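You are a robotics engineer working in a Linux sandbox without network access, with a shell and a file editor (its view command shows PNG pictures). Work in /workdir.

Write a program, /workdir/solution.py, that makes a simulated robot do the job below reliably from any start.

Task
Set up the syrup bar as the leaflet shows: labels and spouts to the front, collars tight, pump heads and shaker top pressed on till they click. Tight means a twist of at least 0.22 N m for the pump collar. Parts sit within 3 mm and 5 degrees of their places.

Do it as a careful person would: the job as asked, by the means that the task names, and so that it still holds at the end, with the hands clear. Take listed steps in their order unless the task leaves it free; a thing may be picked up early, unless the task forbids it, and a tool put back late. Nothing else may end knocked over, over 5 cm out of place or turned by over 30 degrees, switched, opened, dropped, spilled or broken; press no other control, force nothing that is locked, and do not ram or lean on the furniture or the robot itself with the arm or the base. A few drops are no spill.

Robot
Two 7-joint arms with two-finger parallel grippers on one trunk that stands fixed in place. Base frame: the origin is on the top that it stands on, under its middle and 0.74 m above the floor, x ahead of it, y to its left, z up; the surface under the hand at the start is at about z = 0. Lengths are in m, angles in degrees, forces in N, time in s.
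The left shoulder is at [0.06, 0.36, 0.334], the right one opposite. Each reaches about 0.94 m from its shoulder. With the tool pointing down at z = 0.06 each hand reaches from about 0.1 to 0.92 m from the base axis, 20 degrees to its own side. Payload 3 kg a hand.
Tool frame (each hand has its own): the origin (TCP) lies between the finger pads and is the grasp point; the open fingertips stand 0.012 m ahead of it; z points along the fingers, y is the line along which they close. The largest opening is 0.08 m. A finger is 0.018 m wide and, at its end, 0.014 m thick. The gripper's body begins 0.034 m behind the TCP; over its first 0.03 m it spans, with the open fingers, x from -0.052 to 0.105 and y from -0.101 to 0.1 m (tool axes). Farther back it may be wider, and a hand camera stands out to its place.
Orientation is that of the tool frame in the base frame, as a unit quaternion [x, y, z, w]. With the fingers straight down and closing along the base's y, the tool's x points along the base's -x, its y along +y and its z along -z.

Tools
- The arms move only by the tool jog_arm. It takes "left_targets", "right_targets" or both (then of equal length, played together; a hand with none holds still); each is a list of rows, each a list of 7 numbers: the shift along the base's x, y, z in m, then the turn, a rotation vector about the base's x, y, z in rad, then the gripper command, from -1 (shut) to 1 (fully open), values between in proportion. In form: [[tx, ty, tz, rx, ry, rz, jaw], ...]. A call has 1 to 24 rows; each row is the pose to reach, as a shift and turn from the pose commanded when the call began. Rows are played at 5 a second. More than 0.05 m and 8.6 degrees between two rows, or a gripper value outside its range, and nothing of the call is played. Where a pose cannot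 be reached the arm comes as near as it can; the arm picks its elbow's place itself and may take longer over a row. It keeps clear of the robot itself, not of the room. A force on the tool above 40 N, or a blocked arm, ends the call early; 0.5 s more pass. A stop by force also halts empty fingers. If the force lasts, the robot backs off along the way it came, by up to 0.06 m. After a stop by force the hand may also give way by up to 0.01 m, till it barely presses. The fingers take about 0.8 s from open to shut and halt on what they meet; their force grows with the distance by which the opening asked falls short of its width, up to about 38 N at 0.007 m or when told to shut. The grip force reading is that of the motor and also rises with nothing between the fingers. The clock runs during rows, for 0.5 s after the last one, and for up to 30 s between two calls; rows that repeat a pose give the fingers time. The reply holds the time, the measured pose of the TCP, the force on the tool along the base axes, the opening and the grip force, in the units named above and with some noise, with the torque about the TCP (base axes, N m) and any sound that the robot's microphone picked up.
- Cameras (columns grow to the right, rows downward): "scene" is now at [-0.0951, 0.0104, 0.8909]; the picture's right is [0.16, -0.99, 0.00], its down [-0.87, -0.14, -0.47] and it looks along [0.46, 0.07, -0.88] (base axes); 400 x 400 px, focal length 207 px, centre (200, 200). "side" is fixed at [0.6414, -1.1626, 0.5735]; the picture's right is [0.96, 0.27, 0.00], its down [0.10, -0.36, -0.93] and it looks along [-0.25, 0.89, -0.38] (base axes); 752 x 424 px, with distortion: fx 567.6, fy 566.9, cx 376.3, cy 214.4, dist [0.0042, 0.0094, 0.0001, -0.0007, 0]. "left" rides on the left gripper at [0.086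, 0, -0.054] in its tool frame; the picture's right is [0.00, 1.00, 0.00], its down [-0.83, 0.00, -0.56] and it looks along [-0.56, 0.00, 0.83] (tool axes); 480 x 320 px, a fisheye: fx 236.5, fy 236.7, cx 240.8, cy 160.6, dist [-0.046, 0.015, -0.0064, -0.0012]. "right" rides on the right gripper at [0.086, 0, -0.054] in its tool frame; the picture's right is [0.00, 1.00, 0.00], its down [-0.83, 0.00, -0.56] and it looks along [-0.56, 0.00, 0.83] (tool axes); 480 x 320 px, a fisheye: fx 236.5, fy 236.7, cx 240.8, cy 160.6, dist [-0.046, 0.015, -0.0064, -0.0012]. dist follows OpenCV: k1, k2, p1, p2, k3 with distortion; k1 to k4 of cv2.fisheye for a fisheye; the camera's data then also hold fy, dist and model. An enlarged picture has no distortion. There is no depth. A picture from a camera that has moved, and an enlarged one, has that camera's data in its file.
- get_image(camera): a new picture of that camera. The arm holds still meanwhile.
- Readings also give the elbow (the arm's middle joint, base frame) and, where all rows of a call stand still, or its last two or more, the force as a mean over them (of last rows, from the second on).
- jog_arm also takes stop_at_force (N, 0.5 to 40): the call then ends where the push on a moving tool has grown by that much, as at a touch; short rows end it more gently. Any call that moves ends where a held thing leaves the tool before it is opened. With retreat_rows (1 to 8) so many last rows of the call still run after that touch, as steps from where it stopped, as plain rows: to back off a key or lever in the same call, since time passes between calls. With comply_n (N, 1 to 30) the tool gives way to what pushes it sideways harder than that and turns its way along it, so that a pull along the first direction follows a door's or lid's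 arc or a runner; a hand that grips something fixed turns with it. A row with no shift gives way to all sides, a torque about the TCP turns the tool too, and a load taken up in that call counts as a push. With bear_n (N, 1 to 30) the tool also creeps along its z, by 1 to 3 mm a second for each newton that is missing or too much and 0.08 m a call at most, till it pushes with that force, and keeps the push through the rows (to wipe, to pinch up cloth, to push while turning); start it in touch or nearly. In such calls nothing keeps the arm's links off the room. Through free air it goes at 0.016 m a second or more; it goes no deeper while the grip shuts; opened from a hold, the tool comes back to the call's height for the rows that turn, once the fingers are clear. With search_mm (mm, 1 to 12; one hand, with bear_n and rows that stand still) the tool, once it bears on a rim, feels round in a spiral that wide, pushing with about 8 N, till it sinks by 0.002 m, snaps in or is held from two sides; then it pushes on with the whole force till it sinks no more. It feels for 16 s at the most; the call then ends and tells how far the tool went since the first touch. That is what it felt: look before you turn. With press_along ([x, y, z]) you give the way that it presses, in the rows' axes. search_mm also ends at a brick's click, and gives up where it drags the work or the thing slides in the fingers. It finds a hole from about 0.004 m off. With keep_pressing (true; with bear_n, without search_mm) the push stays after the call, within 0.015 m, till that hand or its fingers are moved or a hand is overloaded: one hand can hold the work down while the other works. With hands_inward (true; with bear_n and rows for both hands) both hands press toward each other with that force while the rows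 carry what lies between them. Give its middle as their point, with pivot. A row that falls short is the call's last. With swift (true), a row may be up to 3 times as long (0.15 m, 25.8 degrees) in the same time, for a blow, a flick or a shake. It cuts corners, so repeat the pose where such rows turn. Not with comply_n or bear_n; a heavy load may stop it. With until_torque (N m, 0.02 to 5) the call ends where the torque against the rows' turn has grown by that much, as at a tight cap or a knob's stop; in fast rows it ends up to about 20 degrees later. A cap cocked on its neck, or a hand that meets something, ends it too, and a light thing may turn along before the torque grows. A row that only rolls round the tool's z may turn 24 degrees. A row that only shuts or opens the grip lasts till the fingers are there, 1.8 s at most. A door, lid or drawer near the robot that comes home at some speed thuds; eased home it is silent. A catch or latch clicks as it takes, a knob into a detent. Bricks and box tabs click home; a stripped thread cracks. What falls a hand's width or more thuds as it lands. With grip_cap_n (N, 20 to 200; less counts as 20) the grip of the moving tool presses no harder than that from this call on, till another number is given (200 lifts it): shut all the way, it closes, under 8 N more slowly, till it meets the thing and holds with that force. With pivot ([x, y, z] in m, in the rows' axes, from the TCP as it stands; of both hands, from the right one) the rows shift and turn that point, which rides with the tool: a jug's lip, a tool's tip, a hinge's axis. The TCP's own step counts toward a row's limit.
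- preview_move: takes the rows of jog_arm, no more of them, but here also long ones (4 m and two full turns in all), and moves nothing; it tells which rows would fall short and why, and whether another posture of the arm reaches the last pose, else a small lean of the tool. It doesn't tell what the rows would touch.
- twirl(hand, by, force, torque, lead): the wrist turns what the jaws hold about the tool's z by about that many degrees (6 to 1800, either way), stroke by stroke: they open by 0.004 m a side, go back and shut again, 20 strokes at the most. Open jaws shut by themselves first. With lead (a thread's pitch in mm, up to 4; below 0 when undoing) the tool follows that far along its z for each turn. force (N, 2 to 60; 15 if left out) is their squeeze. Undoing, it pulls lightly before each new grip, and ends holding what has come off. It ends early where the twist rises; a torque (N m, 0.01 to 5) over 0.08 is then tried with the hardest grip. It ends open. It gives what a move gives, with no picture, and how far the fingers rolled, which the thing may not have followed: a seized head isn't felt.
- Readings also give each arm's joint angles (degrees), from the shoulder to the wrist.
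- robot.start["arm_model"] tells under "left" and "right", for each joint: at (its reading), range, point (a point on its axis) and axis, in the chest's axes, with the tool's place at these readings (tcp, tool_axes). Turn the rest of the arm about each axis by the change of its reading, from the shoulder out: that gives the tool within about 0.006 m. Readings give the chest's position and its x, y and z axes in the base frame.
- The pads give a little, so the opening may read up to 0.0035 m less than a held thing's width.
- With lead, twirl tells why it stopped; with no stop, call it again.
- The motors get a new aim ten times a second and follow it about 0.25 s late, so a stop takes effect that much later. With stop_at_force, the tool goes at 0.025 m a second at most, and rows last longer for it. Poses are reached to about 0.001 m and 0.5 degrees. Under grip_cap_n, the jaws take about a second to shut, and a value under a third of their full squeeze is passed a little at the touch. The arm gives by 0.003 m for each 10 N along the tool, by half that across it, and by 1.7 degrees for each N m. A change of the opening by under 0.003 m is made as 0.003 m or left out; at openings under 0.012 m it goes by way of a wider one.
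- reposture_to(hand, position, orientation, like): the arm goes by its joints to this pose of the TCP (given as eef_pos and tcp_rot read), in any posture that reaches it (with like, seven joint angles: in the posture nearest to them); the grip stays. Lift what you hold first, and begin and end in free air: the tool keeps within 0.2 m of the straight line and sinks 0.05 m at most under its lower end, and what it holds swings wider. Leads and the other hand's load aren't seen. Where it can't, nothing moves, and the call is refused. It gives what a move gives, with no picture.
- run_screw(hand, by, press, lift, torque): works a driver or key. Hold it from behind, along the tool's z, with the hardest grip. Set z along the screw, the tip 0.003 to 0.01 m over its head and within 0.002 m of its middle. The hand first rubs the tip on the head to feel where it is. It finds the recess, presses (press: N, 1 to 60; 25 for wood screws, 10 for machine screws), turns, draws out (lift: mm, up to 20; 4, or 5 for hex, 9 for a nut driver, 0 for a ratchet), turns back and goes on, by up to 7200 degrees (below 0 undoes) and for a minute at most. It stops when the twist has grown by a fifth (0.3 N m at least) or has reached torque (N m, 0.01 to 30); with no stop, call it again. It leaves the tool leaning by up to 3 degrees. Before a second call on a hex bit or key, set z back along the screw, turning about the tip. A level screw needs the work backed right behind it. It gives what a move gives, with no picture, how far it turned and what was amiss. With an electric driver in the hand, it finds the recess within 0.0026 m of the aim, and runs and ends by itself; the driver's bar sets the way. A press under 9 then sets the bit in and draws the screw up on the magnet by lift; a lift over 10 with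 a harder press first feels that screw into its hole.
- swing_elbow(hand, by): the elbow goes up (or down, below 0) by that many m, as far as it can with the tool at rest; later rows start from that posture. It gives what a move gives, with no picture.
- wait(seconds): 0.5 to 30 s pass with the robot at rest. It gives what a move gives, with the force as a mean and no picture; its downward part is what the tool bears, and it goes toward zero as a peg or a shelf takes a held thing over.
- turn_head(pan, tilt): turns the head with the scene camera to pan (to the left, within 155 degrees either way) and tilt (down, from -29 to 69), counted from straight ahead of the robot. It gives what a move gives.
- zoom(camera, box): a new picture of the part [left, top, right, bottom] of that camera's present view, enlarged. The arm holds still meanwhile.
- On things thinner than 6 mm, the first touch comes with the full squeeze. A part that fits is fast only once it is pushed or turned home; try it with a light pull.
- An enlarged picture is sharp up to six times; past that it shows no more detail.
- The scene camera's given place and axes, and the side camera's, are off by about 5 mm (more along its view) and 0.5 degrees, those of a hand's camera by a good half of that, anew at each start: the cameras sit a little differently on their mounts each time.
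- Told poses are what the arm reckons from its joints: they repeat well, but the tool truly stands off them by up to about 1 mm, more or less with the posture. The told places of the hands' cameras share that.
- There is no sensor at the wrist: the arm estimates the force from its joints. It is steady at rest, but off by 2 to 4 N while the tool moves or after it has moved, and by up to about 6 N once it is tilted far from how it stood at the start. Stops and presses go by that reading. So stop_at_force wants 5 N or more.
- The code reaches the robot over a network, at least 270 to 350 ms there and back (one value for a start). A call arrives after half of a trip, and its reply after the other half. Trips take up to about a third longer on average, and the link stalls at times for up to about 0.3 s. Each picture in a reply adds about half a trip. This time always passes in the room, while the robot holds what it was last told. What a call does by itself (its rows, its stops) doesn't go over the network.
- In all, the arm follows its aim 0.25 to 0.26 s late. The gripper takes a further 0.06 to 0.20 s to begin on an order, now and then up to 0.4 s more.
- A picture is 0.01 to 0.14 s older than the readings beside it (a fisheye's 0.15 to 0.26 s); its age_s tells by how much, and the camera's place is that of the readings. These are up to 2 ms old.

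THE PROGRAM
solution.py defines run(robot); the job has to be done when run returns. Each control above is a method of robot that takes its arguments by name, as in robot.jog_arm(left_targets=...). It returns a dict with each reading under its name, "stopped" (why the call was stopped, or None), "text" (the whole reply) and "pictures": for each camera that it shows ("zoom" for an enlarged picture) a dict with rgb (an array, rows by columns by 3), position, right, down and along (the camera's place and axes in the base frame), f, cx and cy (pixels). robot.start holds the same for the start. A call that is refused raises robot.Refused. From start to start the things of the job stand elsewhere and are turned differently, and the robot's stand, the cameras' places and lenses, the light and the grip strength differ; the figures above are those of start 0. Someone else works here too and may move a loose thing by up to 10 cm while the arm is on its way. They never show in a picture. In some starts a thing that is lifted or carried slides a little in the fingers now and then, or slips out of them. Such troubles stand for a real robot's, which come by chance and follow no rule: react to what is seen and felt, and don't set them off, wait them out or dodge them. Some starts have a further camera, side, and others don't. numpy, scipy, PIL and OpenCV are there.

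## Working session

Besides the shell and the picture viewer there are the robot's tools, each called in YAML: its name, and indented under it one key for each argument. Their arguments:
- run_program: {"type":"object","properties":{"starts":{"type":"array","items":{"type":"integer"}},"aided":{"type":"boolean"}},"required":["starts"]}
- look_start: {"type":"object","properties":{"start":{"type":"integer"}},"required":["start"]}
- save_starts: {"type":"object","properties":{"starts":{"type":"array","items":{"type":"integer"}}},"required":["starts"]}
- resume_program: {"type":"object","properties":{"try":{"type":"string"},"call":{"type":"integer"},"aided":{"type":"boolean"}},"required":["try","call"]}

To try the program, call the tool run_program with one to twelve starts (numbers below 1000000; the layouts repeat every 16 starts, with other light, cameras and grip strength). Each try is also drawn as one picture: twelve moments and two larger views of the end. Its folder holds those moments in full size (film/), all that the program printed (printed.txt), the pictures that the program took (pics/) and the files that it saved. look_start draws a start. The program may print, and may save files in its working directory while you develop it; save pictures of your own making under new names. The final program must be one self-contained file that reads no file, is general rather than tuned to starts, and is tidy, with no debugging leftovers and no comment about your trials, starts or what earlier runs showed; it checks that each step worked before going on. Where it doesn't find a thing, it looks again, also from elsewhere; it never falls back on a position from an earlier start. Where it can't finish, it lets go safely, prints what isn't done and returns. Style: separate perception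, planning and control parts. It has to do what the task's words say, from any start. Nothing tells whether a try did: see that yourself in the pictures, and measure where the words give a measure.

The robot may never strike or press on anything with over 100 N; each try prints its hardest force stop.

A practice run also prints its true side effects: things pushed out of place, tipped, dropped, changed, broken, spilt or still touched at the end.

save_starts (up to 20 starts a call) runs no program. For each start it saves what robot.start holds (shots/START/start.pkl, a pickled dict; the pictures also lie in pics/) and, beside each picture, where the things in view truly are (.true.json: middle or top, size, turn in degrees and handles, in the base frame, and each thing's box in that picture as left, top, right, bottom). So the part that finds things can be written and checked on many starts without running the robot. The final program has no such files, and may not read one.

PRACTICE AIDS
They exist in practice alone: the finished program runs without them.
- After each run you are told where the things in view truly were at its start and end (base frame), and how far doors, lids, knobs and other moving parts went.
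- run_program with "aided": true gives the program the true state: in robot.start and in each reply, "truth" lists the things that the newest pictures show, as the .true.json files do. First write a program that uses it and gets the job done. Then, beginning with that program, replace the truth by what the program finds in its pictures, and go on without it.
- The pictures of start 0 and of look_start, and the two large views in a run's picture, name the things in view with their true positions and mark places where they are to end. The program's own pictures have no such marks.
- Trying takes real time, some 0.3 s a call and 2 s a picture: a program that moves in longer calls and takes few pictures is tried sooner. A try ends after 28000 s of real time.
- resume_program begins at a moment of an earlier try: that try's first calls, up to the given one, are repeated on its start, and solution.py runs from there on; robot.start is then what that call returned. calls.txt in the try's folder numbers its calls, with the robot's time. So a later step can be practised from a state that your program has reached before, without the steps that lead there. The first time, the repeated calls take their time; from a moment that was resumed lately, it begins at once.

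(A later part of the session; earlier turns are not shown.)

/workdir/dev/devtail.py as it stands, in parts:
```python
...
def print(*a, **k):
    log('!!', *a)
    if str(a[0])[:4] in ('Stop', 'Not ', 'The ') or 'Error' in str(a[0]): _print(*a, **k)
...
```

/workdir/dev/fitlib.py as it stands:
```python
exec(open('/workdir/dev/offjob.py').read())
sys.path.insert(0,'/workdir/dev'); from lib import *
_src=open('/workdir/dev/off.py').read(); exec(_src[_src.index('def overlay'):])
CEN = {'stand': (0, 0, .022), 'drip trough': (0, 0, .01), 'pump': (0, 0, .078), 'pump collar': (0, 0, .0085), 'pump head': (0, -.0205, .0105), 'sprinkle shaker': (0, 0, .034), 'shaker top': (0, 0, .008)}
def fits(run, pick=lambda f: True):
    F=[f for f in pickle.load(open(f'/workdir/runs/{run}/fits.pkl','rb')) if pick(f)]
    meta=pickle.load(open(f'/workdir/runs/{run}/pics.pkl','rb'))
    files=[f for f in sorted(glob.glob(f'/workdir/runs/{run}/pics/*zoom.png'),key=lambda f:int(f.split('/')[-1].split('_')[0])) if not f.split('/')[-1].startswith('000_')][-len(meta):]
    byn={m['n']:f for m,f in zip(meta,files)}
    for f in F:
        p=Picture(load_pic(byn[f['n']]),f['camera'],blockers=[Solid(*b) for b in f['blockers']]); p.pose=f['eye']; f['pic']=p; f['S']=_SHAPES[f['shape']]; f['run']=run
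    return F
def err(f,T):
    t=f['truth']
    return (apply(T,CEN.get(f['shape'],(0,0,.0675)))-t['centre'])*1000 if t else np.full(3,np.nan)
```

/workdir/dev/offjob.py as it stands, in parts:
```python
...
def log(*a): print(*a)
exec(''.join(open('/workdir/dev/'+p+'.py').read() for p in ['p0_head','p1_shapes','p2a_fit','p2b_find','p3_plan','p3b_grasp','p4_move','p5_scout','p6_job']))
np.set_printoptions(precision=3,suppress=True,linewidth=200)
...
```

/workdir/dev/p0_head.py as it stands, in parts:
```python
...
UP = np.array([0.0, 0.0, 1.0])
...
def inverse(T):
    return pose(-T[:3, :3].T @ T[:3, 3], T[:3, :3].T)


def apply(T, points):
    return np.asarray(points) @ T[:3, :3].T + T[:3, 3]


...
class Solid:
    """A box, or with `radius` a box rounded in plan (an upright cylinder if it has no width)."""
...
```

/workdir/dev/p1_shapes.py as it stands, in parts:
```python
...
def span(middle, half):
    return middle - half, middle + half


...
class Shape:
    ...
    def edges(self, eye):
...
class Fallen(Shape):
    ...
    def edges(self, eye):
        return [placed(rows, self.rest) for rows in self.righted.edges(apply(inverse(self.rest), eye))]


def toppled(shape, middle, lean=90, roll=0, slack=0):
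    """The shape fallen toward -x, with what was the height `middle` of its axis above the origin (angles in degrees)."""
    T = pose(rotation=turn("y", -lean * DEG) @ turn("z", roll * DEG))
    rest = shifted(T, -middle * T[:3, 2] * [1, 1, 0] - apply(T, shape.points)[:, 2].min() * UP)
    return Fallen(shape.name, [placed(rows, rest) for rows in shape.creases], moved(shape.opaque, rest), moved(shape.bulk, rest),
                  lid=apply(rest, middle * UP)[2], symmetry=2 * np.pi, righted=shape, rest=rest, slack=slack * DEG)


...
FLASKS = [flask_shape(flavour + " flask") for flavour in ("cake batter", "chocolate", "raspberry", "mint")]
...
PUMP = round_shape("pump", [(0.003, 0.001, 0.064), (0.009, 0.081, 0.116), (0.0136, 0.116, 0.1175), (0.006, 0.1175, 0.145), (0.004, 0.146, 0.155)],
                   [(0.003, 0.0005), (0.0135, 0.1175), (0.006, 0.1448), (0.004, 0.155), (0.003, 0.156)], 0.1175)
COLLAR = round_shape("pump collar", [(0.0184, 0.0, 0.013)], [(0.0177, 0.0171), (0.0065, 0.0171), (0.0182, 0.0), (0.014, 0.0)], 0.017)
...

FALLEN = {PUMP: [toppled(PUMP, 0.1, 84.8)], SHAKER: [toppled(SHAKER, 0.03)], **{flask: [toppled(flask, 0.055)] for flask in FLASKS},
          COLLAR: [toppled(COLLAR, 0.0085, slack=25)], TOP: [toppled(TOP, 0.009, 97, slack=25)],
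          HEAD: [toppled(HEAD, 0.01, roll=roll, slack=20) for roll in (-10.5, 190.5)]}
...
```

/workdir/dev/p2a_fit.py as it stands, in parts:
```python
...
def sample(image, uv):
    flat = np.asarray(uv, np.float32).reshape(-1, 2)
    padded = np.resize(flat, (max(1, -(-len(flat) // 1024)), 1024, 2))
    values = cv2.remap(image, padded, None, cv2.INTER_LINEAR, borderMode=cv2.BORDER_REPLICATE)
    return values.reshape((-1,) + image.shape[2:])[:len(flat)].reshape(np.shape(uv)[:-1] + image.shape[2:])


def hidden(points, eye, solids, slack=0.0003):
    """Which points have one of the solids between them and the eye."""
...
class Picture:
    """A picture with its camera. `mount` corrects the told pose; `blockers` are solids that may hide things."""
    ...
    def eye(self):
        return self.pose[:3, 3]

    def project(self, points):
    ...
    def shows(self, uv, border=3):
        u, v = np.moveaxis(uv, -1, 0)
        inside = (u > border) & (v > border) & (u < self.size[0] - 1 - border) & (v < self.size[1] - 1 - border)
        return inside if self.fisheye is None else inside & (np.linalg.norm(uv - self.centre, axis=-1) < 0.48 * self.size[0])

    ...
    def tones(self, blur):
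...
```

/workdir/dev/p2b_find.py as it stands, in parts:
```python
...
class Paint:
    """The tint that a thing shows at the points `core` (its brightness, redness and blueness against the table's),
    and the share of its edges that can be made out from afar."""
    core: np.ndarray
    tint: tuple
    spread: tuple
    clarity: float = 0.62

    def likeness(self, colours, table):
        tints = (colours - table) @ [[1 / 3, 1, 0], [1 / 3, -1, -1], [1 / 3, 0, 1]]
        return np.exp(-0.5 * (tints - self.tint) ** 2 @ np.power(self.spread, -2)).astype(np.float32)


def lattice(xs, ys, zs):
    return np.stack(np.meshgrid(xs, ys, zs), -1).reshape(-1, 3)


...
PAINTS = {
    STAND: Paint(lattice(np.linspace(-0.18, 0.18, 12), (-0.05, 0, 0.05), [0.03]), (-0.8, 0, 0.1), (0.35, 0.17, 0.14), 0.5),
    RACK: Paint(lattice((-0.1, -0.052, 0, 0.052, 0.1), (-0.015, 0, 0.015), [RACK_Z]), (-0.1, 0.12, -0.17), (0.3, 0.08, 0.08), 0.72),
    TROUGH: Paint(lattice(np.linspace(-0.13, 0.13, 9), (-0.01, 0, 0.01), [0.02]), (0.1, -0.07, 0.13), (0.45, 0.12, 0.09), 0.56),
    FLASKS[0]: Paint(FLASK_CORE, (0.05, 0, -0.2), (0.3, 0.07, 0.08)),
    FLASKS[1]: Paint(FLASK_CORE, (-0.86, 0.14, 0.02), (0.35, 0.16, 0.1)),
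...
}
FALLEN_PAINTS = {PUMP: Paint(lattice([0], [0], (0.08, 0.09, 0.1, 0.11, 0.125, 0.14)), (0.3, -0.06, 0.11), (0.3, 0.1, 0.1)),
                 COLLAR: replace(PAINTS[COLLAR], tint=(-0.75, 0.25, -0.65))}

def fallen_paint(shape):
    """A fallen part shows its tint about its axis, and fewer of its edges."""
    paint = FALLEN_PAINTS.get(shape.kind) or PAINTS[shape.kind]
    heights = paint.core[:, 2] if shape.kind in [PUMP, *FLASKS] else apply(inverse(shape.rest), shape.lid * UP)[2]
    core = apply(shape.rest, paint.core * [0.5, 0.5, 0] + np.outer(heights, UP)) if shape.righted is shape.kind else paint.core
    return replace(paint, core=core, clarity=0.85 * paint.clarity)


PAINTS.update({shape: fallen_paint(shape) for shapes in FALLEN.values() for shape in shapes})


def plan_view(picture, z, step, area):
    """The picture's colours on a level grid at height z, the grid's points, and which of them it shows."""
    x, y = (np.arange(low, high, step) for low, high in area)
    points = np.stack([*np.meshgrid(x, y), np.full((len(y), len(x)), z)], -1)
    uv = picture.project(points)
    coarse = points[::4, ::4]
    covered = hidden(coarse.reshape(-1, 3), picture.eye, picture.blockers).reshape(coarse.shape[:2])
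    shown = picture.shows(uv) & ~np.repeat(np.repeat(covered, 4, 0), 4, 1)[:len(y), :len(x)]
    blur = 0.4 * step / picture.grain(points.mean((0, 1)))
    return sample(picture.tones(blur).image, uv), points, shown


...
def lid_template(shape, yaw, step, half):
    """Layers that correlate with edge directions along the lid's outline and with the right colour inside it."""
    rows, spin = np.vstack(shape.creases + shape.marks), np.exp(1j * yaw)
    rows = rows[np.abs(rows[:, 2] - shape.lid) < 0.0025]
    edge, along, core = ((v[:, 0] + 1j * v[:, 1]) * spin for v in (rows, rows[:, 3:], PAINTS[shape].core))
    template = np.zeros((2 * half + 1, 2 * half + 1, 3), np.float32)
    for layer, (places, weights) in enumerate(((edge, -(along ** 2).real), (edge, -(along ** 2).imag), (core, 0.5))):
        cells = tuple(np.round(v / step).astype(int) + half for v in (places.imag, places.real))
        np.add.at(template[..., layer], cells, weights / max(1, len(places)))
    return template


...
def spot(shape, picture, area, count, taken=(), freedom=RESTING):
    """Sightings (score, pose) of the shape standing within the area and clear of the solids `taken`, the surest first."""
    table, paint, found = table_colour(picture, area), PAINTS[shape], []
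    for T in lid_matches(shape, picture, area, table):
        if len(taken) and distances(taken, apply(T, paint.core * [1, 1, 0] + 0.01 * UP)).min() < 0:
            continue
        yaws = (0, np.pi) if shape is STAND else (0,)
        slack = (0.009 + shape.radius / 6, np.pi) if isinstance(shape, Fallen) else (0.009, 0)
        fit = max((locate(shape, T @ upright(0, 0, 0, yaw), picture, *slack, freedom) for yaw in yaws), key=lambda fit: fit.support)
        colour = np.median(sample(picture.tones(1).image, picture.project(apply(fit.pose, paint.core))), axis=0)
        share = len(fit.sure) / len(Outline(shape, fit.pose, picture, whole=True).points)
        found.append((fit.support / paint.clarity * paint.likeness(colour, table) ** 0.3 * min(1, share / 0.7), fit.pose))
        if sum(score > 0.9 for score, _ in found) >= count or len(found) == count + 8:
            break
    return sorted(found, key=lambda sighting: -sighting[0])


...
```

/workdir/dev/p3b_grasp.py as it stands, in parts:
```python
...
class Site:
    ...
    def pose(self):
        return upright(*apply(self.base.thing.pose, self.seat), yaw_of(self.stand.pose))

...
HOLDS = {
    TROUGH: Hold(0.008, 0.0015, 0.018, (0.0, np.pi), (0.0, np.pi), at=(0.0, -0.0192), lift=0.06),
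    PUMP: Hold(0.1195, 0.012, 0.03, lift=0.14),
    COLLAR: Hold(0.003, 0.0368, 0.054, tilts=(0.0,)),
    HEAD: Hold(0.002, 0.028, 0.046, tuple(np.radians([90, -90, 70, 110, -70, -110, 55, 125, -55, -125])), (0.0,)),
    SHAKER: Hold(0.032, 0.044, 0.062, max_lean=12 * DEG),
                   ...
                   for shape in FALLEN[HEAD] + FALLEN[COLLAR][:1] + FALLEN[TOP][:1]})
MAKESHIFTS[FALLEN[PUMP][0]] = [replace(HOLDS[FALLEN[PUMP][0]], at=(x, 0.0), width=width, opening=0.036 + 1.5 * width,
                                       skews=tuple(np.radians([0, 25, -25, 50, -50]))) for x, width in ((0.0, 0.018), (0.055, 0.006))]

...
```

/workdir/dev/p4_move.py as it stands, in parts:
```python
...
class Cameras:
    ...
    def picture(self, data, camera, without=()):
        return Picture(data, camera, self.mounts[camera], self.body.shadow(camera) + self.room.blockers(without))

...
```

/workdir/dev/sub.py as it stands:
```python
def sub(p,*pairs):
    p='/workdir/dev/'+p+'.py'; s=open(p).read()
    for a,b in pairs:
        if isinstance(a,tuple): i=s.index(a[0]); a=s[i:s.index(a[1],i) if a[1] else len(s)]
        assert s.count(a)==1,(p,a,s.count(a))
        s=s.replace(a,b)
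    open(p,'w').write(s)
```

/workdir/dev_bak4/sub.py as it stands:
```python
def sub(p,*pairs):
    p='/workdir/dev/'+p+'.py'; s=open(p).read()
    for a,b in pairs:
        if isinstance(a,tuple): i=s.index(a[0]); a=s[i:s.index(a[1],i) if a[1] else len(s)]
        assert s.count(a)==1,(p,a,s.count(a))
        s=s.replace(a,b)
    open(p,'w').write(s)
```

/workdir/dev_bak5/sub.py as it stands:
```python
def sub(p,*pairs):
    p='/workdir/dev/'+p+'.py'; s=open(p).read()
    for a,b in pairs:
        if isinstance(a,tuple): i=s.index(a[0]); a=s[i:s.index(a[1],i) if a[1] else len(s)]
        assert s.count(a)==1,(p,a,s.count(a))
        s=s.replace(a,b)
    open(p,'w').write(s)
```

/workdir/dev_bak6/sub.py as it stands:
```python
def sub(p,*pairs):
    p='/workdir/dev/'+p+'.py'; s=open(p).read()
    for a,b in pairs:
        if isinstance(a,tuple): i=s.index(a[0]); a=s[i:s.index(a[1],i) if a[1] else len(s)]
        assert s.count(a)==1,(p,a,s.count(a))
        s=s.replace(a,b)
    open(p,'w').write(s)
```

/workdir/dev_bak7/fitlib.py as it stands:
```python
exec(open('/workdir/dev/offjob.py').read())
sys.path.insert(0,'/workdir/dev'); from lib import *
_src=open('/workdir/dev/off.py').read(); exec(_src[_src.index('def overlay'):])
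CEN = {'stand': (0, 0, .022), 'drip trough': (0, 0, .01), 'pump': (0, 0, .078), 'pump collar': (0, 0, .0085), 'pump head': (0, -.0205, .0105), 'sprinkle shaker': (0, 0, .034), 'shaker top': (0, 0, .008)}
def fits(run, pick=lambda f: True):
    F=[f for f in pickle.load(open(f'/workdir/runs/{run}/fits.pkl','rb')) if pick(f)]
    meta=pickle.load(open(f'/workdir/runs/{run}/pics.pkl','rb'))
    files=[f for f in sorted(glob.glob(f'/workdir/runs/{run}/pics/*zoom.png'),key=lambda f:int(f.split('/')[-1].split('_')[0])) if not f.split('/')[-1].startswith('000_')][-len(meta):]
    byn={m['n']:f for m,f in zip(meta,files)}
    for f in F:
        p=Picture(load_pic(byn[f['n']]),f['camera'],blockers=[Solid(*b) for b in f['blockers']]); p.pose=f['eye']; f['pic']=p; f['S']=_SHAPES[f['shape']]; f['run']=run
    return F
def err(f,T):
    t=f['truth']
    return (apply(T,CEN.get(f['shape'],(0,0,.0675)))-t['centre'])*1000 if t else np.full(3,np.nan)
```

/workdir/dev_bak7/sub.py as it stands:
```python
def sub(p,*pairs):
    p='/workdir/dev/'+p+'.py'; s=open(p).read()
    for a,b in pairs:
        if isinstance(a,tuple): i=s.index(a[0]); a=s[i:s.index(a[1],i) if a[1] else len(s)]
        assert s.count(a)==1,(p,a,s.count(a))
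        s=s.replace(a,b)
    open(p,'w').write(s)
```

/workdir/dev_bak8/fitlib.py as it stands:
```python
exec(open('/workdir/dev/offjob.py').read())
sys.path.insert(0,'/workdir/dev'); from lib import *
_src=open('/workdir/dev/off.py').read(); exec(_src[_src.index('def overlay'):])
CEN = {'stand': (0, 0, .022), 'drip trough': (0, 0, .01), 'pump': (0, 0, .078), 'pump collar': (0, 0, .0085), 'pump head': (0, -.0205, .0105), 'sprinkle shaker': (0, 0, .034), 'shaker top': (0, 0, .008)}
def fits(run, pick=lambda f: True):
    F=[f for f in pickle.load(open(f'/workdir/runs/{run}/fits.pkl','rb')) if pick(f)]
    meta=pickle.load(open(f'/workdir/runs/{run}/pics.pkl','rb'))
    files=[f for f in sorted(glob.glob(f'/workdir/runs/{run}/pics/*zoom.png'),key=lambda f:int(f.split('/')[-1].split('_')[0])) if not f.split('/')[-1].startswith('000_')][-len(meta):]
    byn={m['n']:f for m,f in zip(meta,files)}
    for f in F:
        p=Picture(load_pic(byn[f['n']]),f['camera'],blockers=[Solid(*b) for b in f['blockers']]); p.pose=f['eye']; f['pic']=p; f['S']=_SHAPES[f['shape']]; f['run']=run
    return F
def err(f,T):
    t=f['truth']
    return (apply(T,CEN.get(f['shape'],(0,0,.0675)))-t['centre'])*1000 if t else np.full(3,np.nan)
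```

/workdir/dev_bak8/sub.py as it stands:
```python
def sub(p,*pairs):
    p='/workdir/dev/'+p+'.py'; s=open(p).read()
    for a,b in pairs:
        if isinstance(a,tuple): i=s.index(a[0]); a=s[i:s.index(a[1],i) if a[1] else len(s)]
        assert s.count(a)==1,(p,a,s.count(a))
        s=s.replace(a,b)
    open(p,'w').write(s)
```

View /workdir/v/a.png

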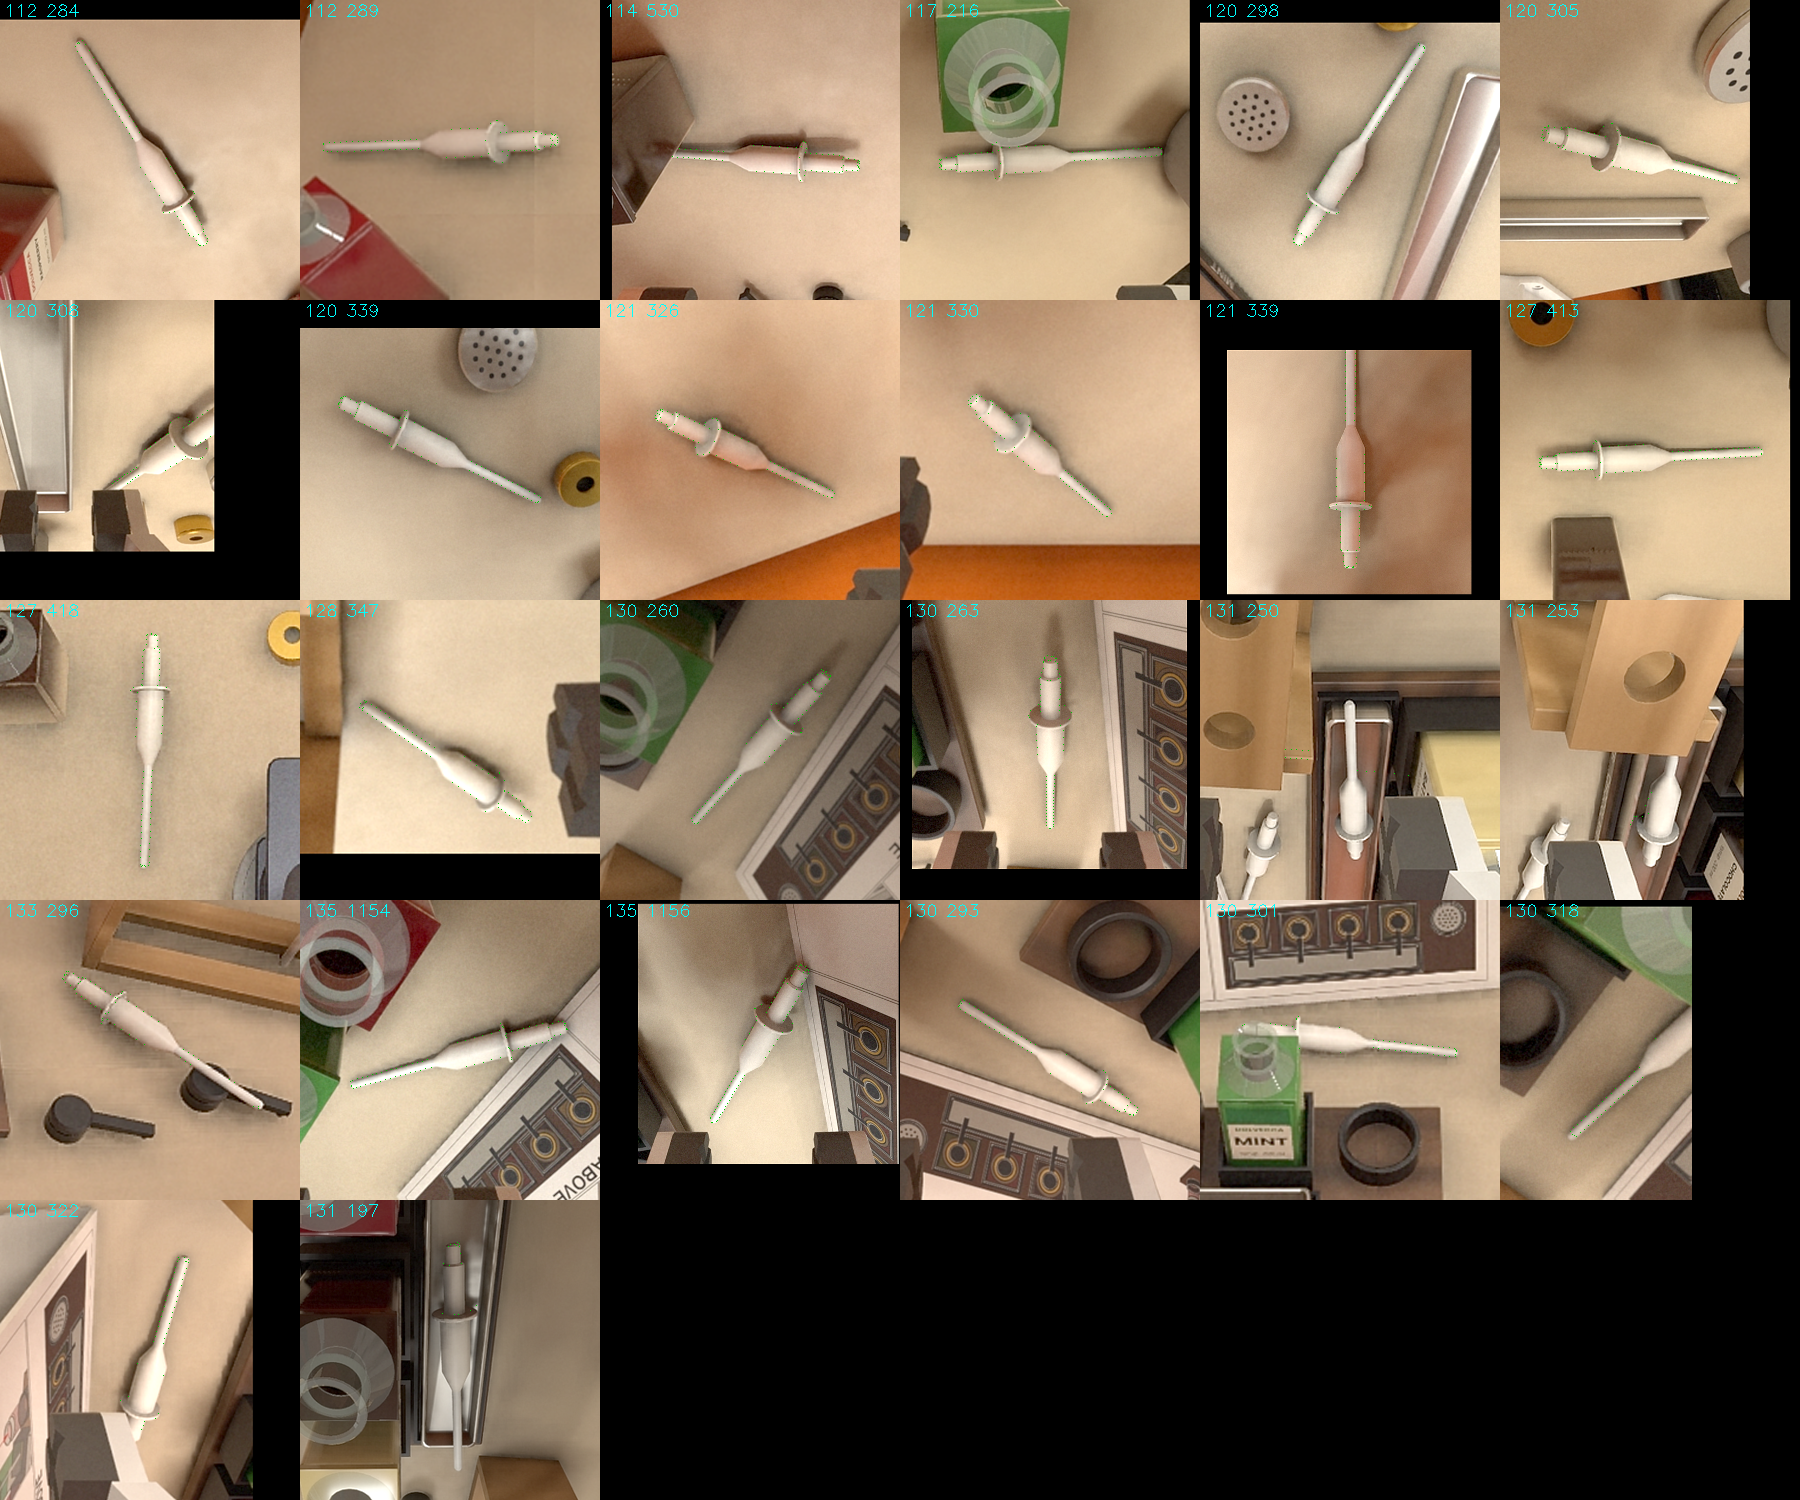

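```bash
cd /workdir && export OMP_NUM_THREADS=1 OPENBLAS_NUM_THREADS=1 && python3 - <<'E'
exec(open('/workdir/dev/sub.py').read())
sub('p2b_find',
 ('''Paint(lattice([0], [0], (0.08, 0.09, 0.1, 0.11, 0.125, 0.14)), (0.3, -0.06, 0.11), (0.3, 0.1, 0.1)),''',
  '''Paint(np.vstack([lattice([0], [0], np.arange(0.03, 0.15, 0.015)), lattice([0], (-0.01, 0.01), (0.085, 0.11))]),
                             (0.28, -0.06, 0.11), (0.3, 0.08, 0.04), 0.8),'''),
 ('''np.vstack(shape.creases + shape.marks), np.exp''','''np.vstack(shape.edges(UP)), np.exp'''))
E
cat > dev/t39.py <<'E'
exec(open('/workdir/dev/fitlib.py').read())
D=pickle.load(open('/workdir/v/pumps.pkl','rb')); S=FALLEN[PUMP][0]
for o in D[int(sys.argv[1])::2]:
    p=Picture(o['d'],o['camera'],o['mount'],[Solid(*b) for b in o['bl']]); t=o['truth']
    vis=t and bool(p.shows(p.project(np.array(t['centre'])),15)) and not hidden(np.array([t['centre']]),p.eye,p.blockers)[0]
    ray=p.pose[:3,:3]@np.r_[(p.size/2-p.centre)/p.focal,1]; pt=p.eye-ray*p.eye[2]/ray[2]
    area=o['area'] if o['camera']=='scene' else np.clip(np.column_stack([pt[:2]-.18,pt[:2]+.18]),*o['area'].T[...,None]); t0=time.time()
    R=spot(S,p,area,1,[Solid(*b) for b in o['bulk']])
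    true=lambda T: t and np.linalg.norm(apply(T,(.022,0,0))[:2]-t['centre'][:2])<.012
    a=max([s for s,T in R if true(T)],default=0); b=max([s for s,T in R if not true(T)],default=0)
    print(f"{o['run'][9:]}#{o['n']}{o['camera'][0]}", f'T{a:.2f}' if vis else '', f'f{b:.2f} {time.time()-t0:.0f}s',end='; ',flush=True)
E
python3 dev/t39.py 0 > v/o0.txt & python3 dev/t39.py 1 > v/o1.txt; wait; cat v/o0.txt v/o1.txt
```

```text
112#284l T0.97 f0.00 2s; 112#289s T0.00 f0.69 17s; 114#530l T0.68 f0.13 16s; 117#216r T1.03 f0.00 2s; 117#231r  f0.39 15s; 120#300r  f0.07 5s; 120#308l T0.43 f0.31 15s; 120#326l  f0.41 11s; 120#339r T1.12 f0.00 2s; 120#349r  f0.46 13s; 120#360l  f0.29 5s; 121#330r T0.95 f0.17 5s; 127#413r T0.98 f0.00 2s; 127#418s T0.00 f0.79 18s; 127#431r  f0.34 7s; 127#437r  f0.29 12s; 127#443r  f0.00 0s; 128#323r  f0.00 0s; 128#336r  f0.00 0s; 128#347l T0.10 f0.36 5s; 128#354r  f0.53 13s; 128#361r  f0.58 16s; 130#263l T1.07 f0.00 2s; 131#253r T0.00 f1.01 7s; 133#290r  f0.66 15s; 133#296s T0.70 f0.56 18s; 133#308r  f0.00 0s; 133#312r  f0.00 0s; 133#316r  f0.00 0s; 133#320r  f0.00 0s; 133#324r  f0.00 0s; 135#1156l T0.93 f0.00 2s; 130#298l  f0.15 6s; 130#311l  f0.27 13s; 130#318l T0.00 f0.39 13s; 130#328l  f0.00 0s; 131#200l  f0.03 2s; 131#213r  f0.00 0s; 112#286l  f0.37 9s; 112#299r  f0.00 0s; 114#533s  f0.81 19s; 117#225r  f0.39 15s; 120#298r T1.16 f0.54 7s; 120#305l T1.06 f0.83 7s; 120#311l  f0.30 9s; 120#336r  f0.00 0s; 120#346r  f0.00 0s; 120#357l  f0.00 0s; 121#326r T0.76 f0.53 14s; 121#339l T1.00 f0.00 2s; 127#415r  f0.28 15s; 127#428r  f0.00 0s; 127#434r  f0.39 14s; 127#440r  f0.00 0s; 128#320r  f0.56 10s; 128#326s  f0.71 15s; 128#342l  f0.33 10s; 128#350l  f0.28 6s; 128#358r  f0.33 14s; 130#260l T1.06 f0.52 7s; 131#250r T0.00 f0.88 8s; 131#255r  f1.09 8s;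 133#293r  f0.68 12s; 133#306r  f0.00 0s; 133#310r  f0.00 0s; 133#314r  f0.00 0s; 133#318r  f0.13 2s; 133#322r  f0.00 0s; 135#1154l T1.07 f0.59 4s; 130#293r T0.78 f0.73 14s; 130#301s T0.00 f0.79 15s; 130#315l  f0.00 0s; 130#322r T0.00 f0.16 15s; 131#197l T0.00 f0.39 15s; 131#203s  f0.75 16s; 131#215r  f0.00 0s; 
```

```bash
cd /workdir && export OMP_NUM_THREADS=1 OPENBLAS_NUM_THREADS=1 && python3 - <<'E'
exec(open('/workdir/dev/sub.py').read())
sub('p1_shapes',('''FALLEN = {PUMP: [toppled(PUMP, 0.1, 84.8)],''','''LYING_PUMP = toppled(PUMP, 0.1, 84.8)
FALLEN = {PUMP: [LYING_PUMP],'''))
sub('p2b_find',
 (('''FALLEN_PAINTS = {''','''def plan_view'''),'''

def fallen_paint(shape):
    """A fallen part shows its tint about its axis, and fewer of its edges."""
    paint = replace(PAINTS[COLLAR], tint=(-0.75, 0.25, -0.65)) if shape.kind is COLLAR else PAINTS[shape.kind]
    heights = paint.core[:, 2] if shape.kind in FLASKS else apply(inverse(shape.rest), shape.lid * UP)[2]
    core = apply(shape.rest, paint.core * [0.5, 0.5, 0] + np.outer(heights, UP)) if shape.righted is shape.kind else paint.core
    return replace(paint, core=core, clarity=0.85 * paint.clarity)


PAINTS.update({shape: fallen_paint(shape) for kind in PAINTS for shape in FALLEN.get(kind, [])})
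PAINTS[LYING_PUMP] = Paint(
    apply(LYING_PUMP.rest, np.vstack([lattice([0], [0], np.arange(0.03, 0.15, 0.015)), lattice([0], span(0, 0.005), (0.085, 0.11))])),
    (0.28, -0.06, 0.11), (0.3, 0.08, 0.04), 0.66, halo=lattice(np.arange(-0.045, 0.1, 0.015), span(0, 0.022), [0.005]))


'''),
 ('''against the table's),
    and the share of its edges that can be made out from afar."""''','''against the table's)
    and not at the points `halo`, and the share of its edges that can be made out from afar."""'''),
 ('''    clarity: float = 0.62
''','''    clarity: float = 0.62
    halo: np.ndarray = field(default_factory=lambda: np.zeros((0, 3)))
'''),
 ('''    edge, along, core = ((v[:, 0] + 1j * v[:, 1]) * spin for v in (rows, rows[:, 3:], PAINTS[shape].core))''',
  '''    edge, along, core, halo = ((v[:, 0] + 1j * v[:, 1]) * spin for v in (rows, rows[:, 3:], PAINTS[shape].core, PAINTS[shape].halo))'''),
 ('''    for layer, (places, weights) in enumerate(((edge, -(along ** 2).real), (edge, -(along ** 2).imag), (core, 0.5))):''',
  '''    for layer, places, weights in ((0, edge, -(along ** 2).real), (1, edge, -(along ** 2).imag), (2, core, 0.5), (2, halo, -0.7)):'''),
 ('''        colour = np.median(sample(picture.tones(1).image, picture.project(apply(fit.pose, paint.core))), axis=0)
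''','''        core, halo = (sample(picture.tones(1).image, picture.project(apply(fit.pose, points))) for points in (paint.core, paint.halo))
        hue = paint.likeness(np.median(core, axis=0), table) ** 0.3 * (1 - paint.likeness(halo, table).sum() / (len(halo) + 1))
'''),
 ('''paint.likeness(colour, table) ** 0.3 * min''','''hue * min'''))
sub('p3b_grasp',('''MAKESHIFTS[FALLEN[PUMP][0]] = [replace(HOLDS[FALLEN[PUMP][0]], at=(x, 0.0), width=width, opening=0.036 + 1.5 * width,
                                       skews''','''MAKESHIFTS[LYING_PUMP] = [replace(HOLDS[LYING_PUMP], at=(x, 0.0), width=width, opening=0.036 + 1.5 * width,
                                  skews'''))
sub('p5_scout',('FALLEN[PUMP][0]','LYING_PUMP'))
E
python3 dev/t39.py 0 > v/o0.txt & python3 dev/t39.py 1 > v/o1.txt; wait; cat v/o0.txt v/o1.txt | tr ';' '\n' | grep -v '  f0.[0-3]' | tr '\n' ';'
```

```text
112#284l T0.98 f0.00 2s; 112#289s T0.00 f0.68 14s; 114#530l T0.69 f0.17 11s; 117#216r T1.04 f0.00 2s; 120#308l T0.39 f0.28 14s; 120#339r T1.15 f0.00 3s; 120#349r  f0.41 14s; 121#330r T0.93 f0.00 2s; 127#413r T1.00 f0.00 2s; 127#418s T0.00 f0.60 14s; 128#347l T0.09 f0.37 4s; 128#361r  f0.53 13s; 130#263l T1.09 f0.00 2s; 131#253r T0.00 f0.97 7s; 133#290r  f0.64 14s; 133#296s T0.71 f0.73 16s; 135#1156l T0.94 f0.00 1s; 130#318l T0.00 f0.34 11s; 114#533s  f0.79 15s; 120#298r T1.19 f0.52 5s; 120#305l T1.08 f0.00 2s; 121#326r T0.78 f0.55 14s; 121#339l T1.01 f0.00 2s; 128#320r  f0.55 9s; 128#326s  f0.72 17s; 130#260l T1.09 f0.50 5s; 131#250r T0.00 f0.82 7s; 131#255r  f1.03 9s; 133#293r  f0.56 8s; 135#1154l T1.06 f0.36 4s; 130#293r T0.00 f0.63 13s; 130#301s T0.00 f0.65 13s; 130#322r T0.00 f0.16 12s; 131#197l T0.00 f0.35 12s; 131#203s  f0.76 12s; ;
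```

```bash
cd /workdir; ls; wc -l dev/p*.py
```

```text
__pycache__
dev
dev_bak1
dev_bak2
dev_bak3
dev_bak4
dev_bak5
dev_bak6
dev_bak7
dev_bak8
pics
runs
shots
solution.py
start0
v
   129 dev/p0_head.py
   226 dev/p1_shapes.py
   305 dev/p2a_fit.py
   169 dev/p2b_find.py
   310 dev/p3_plan.py
   377 dev/p3b_grasp.py
   156 dev/p4_move.py
   329 dev/p5_scout.py
   422 dev/p6_job.py
  2423 total
```

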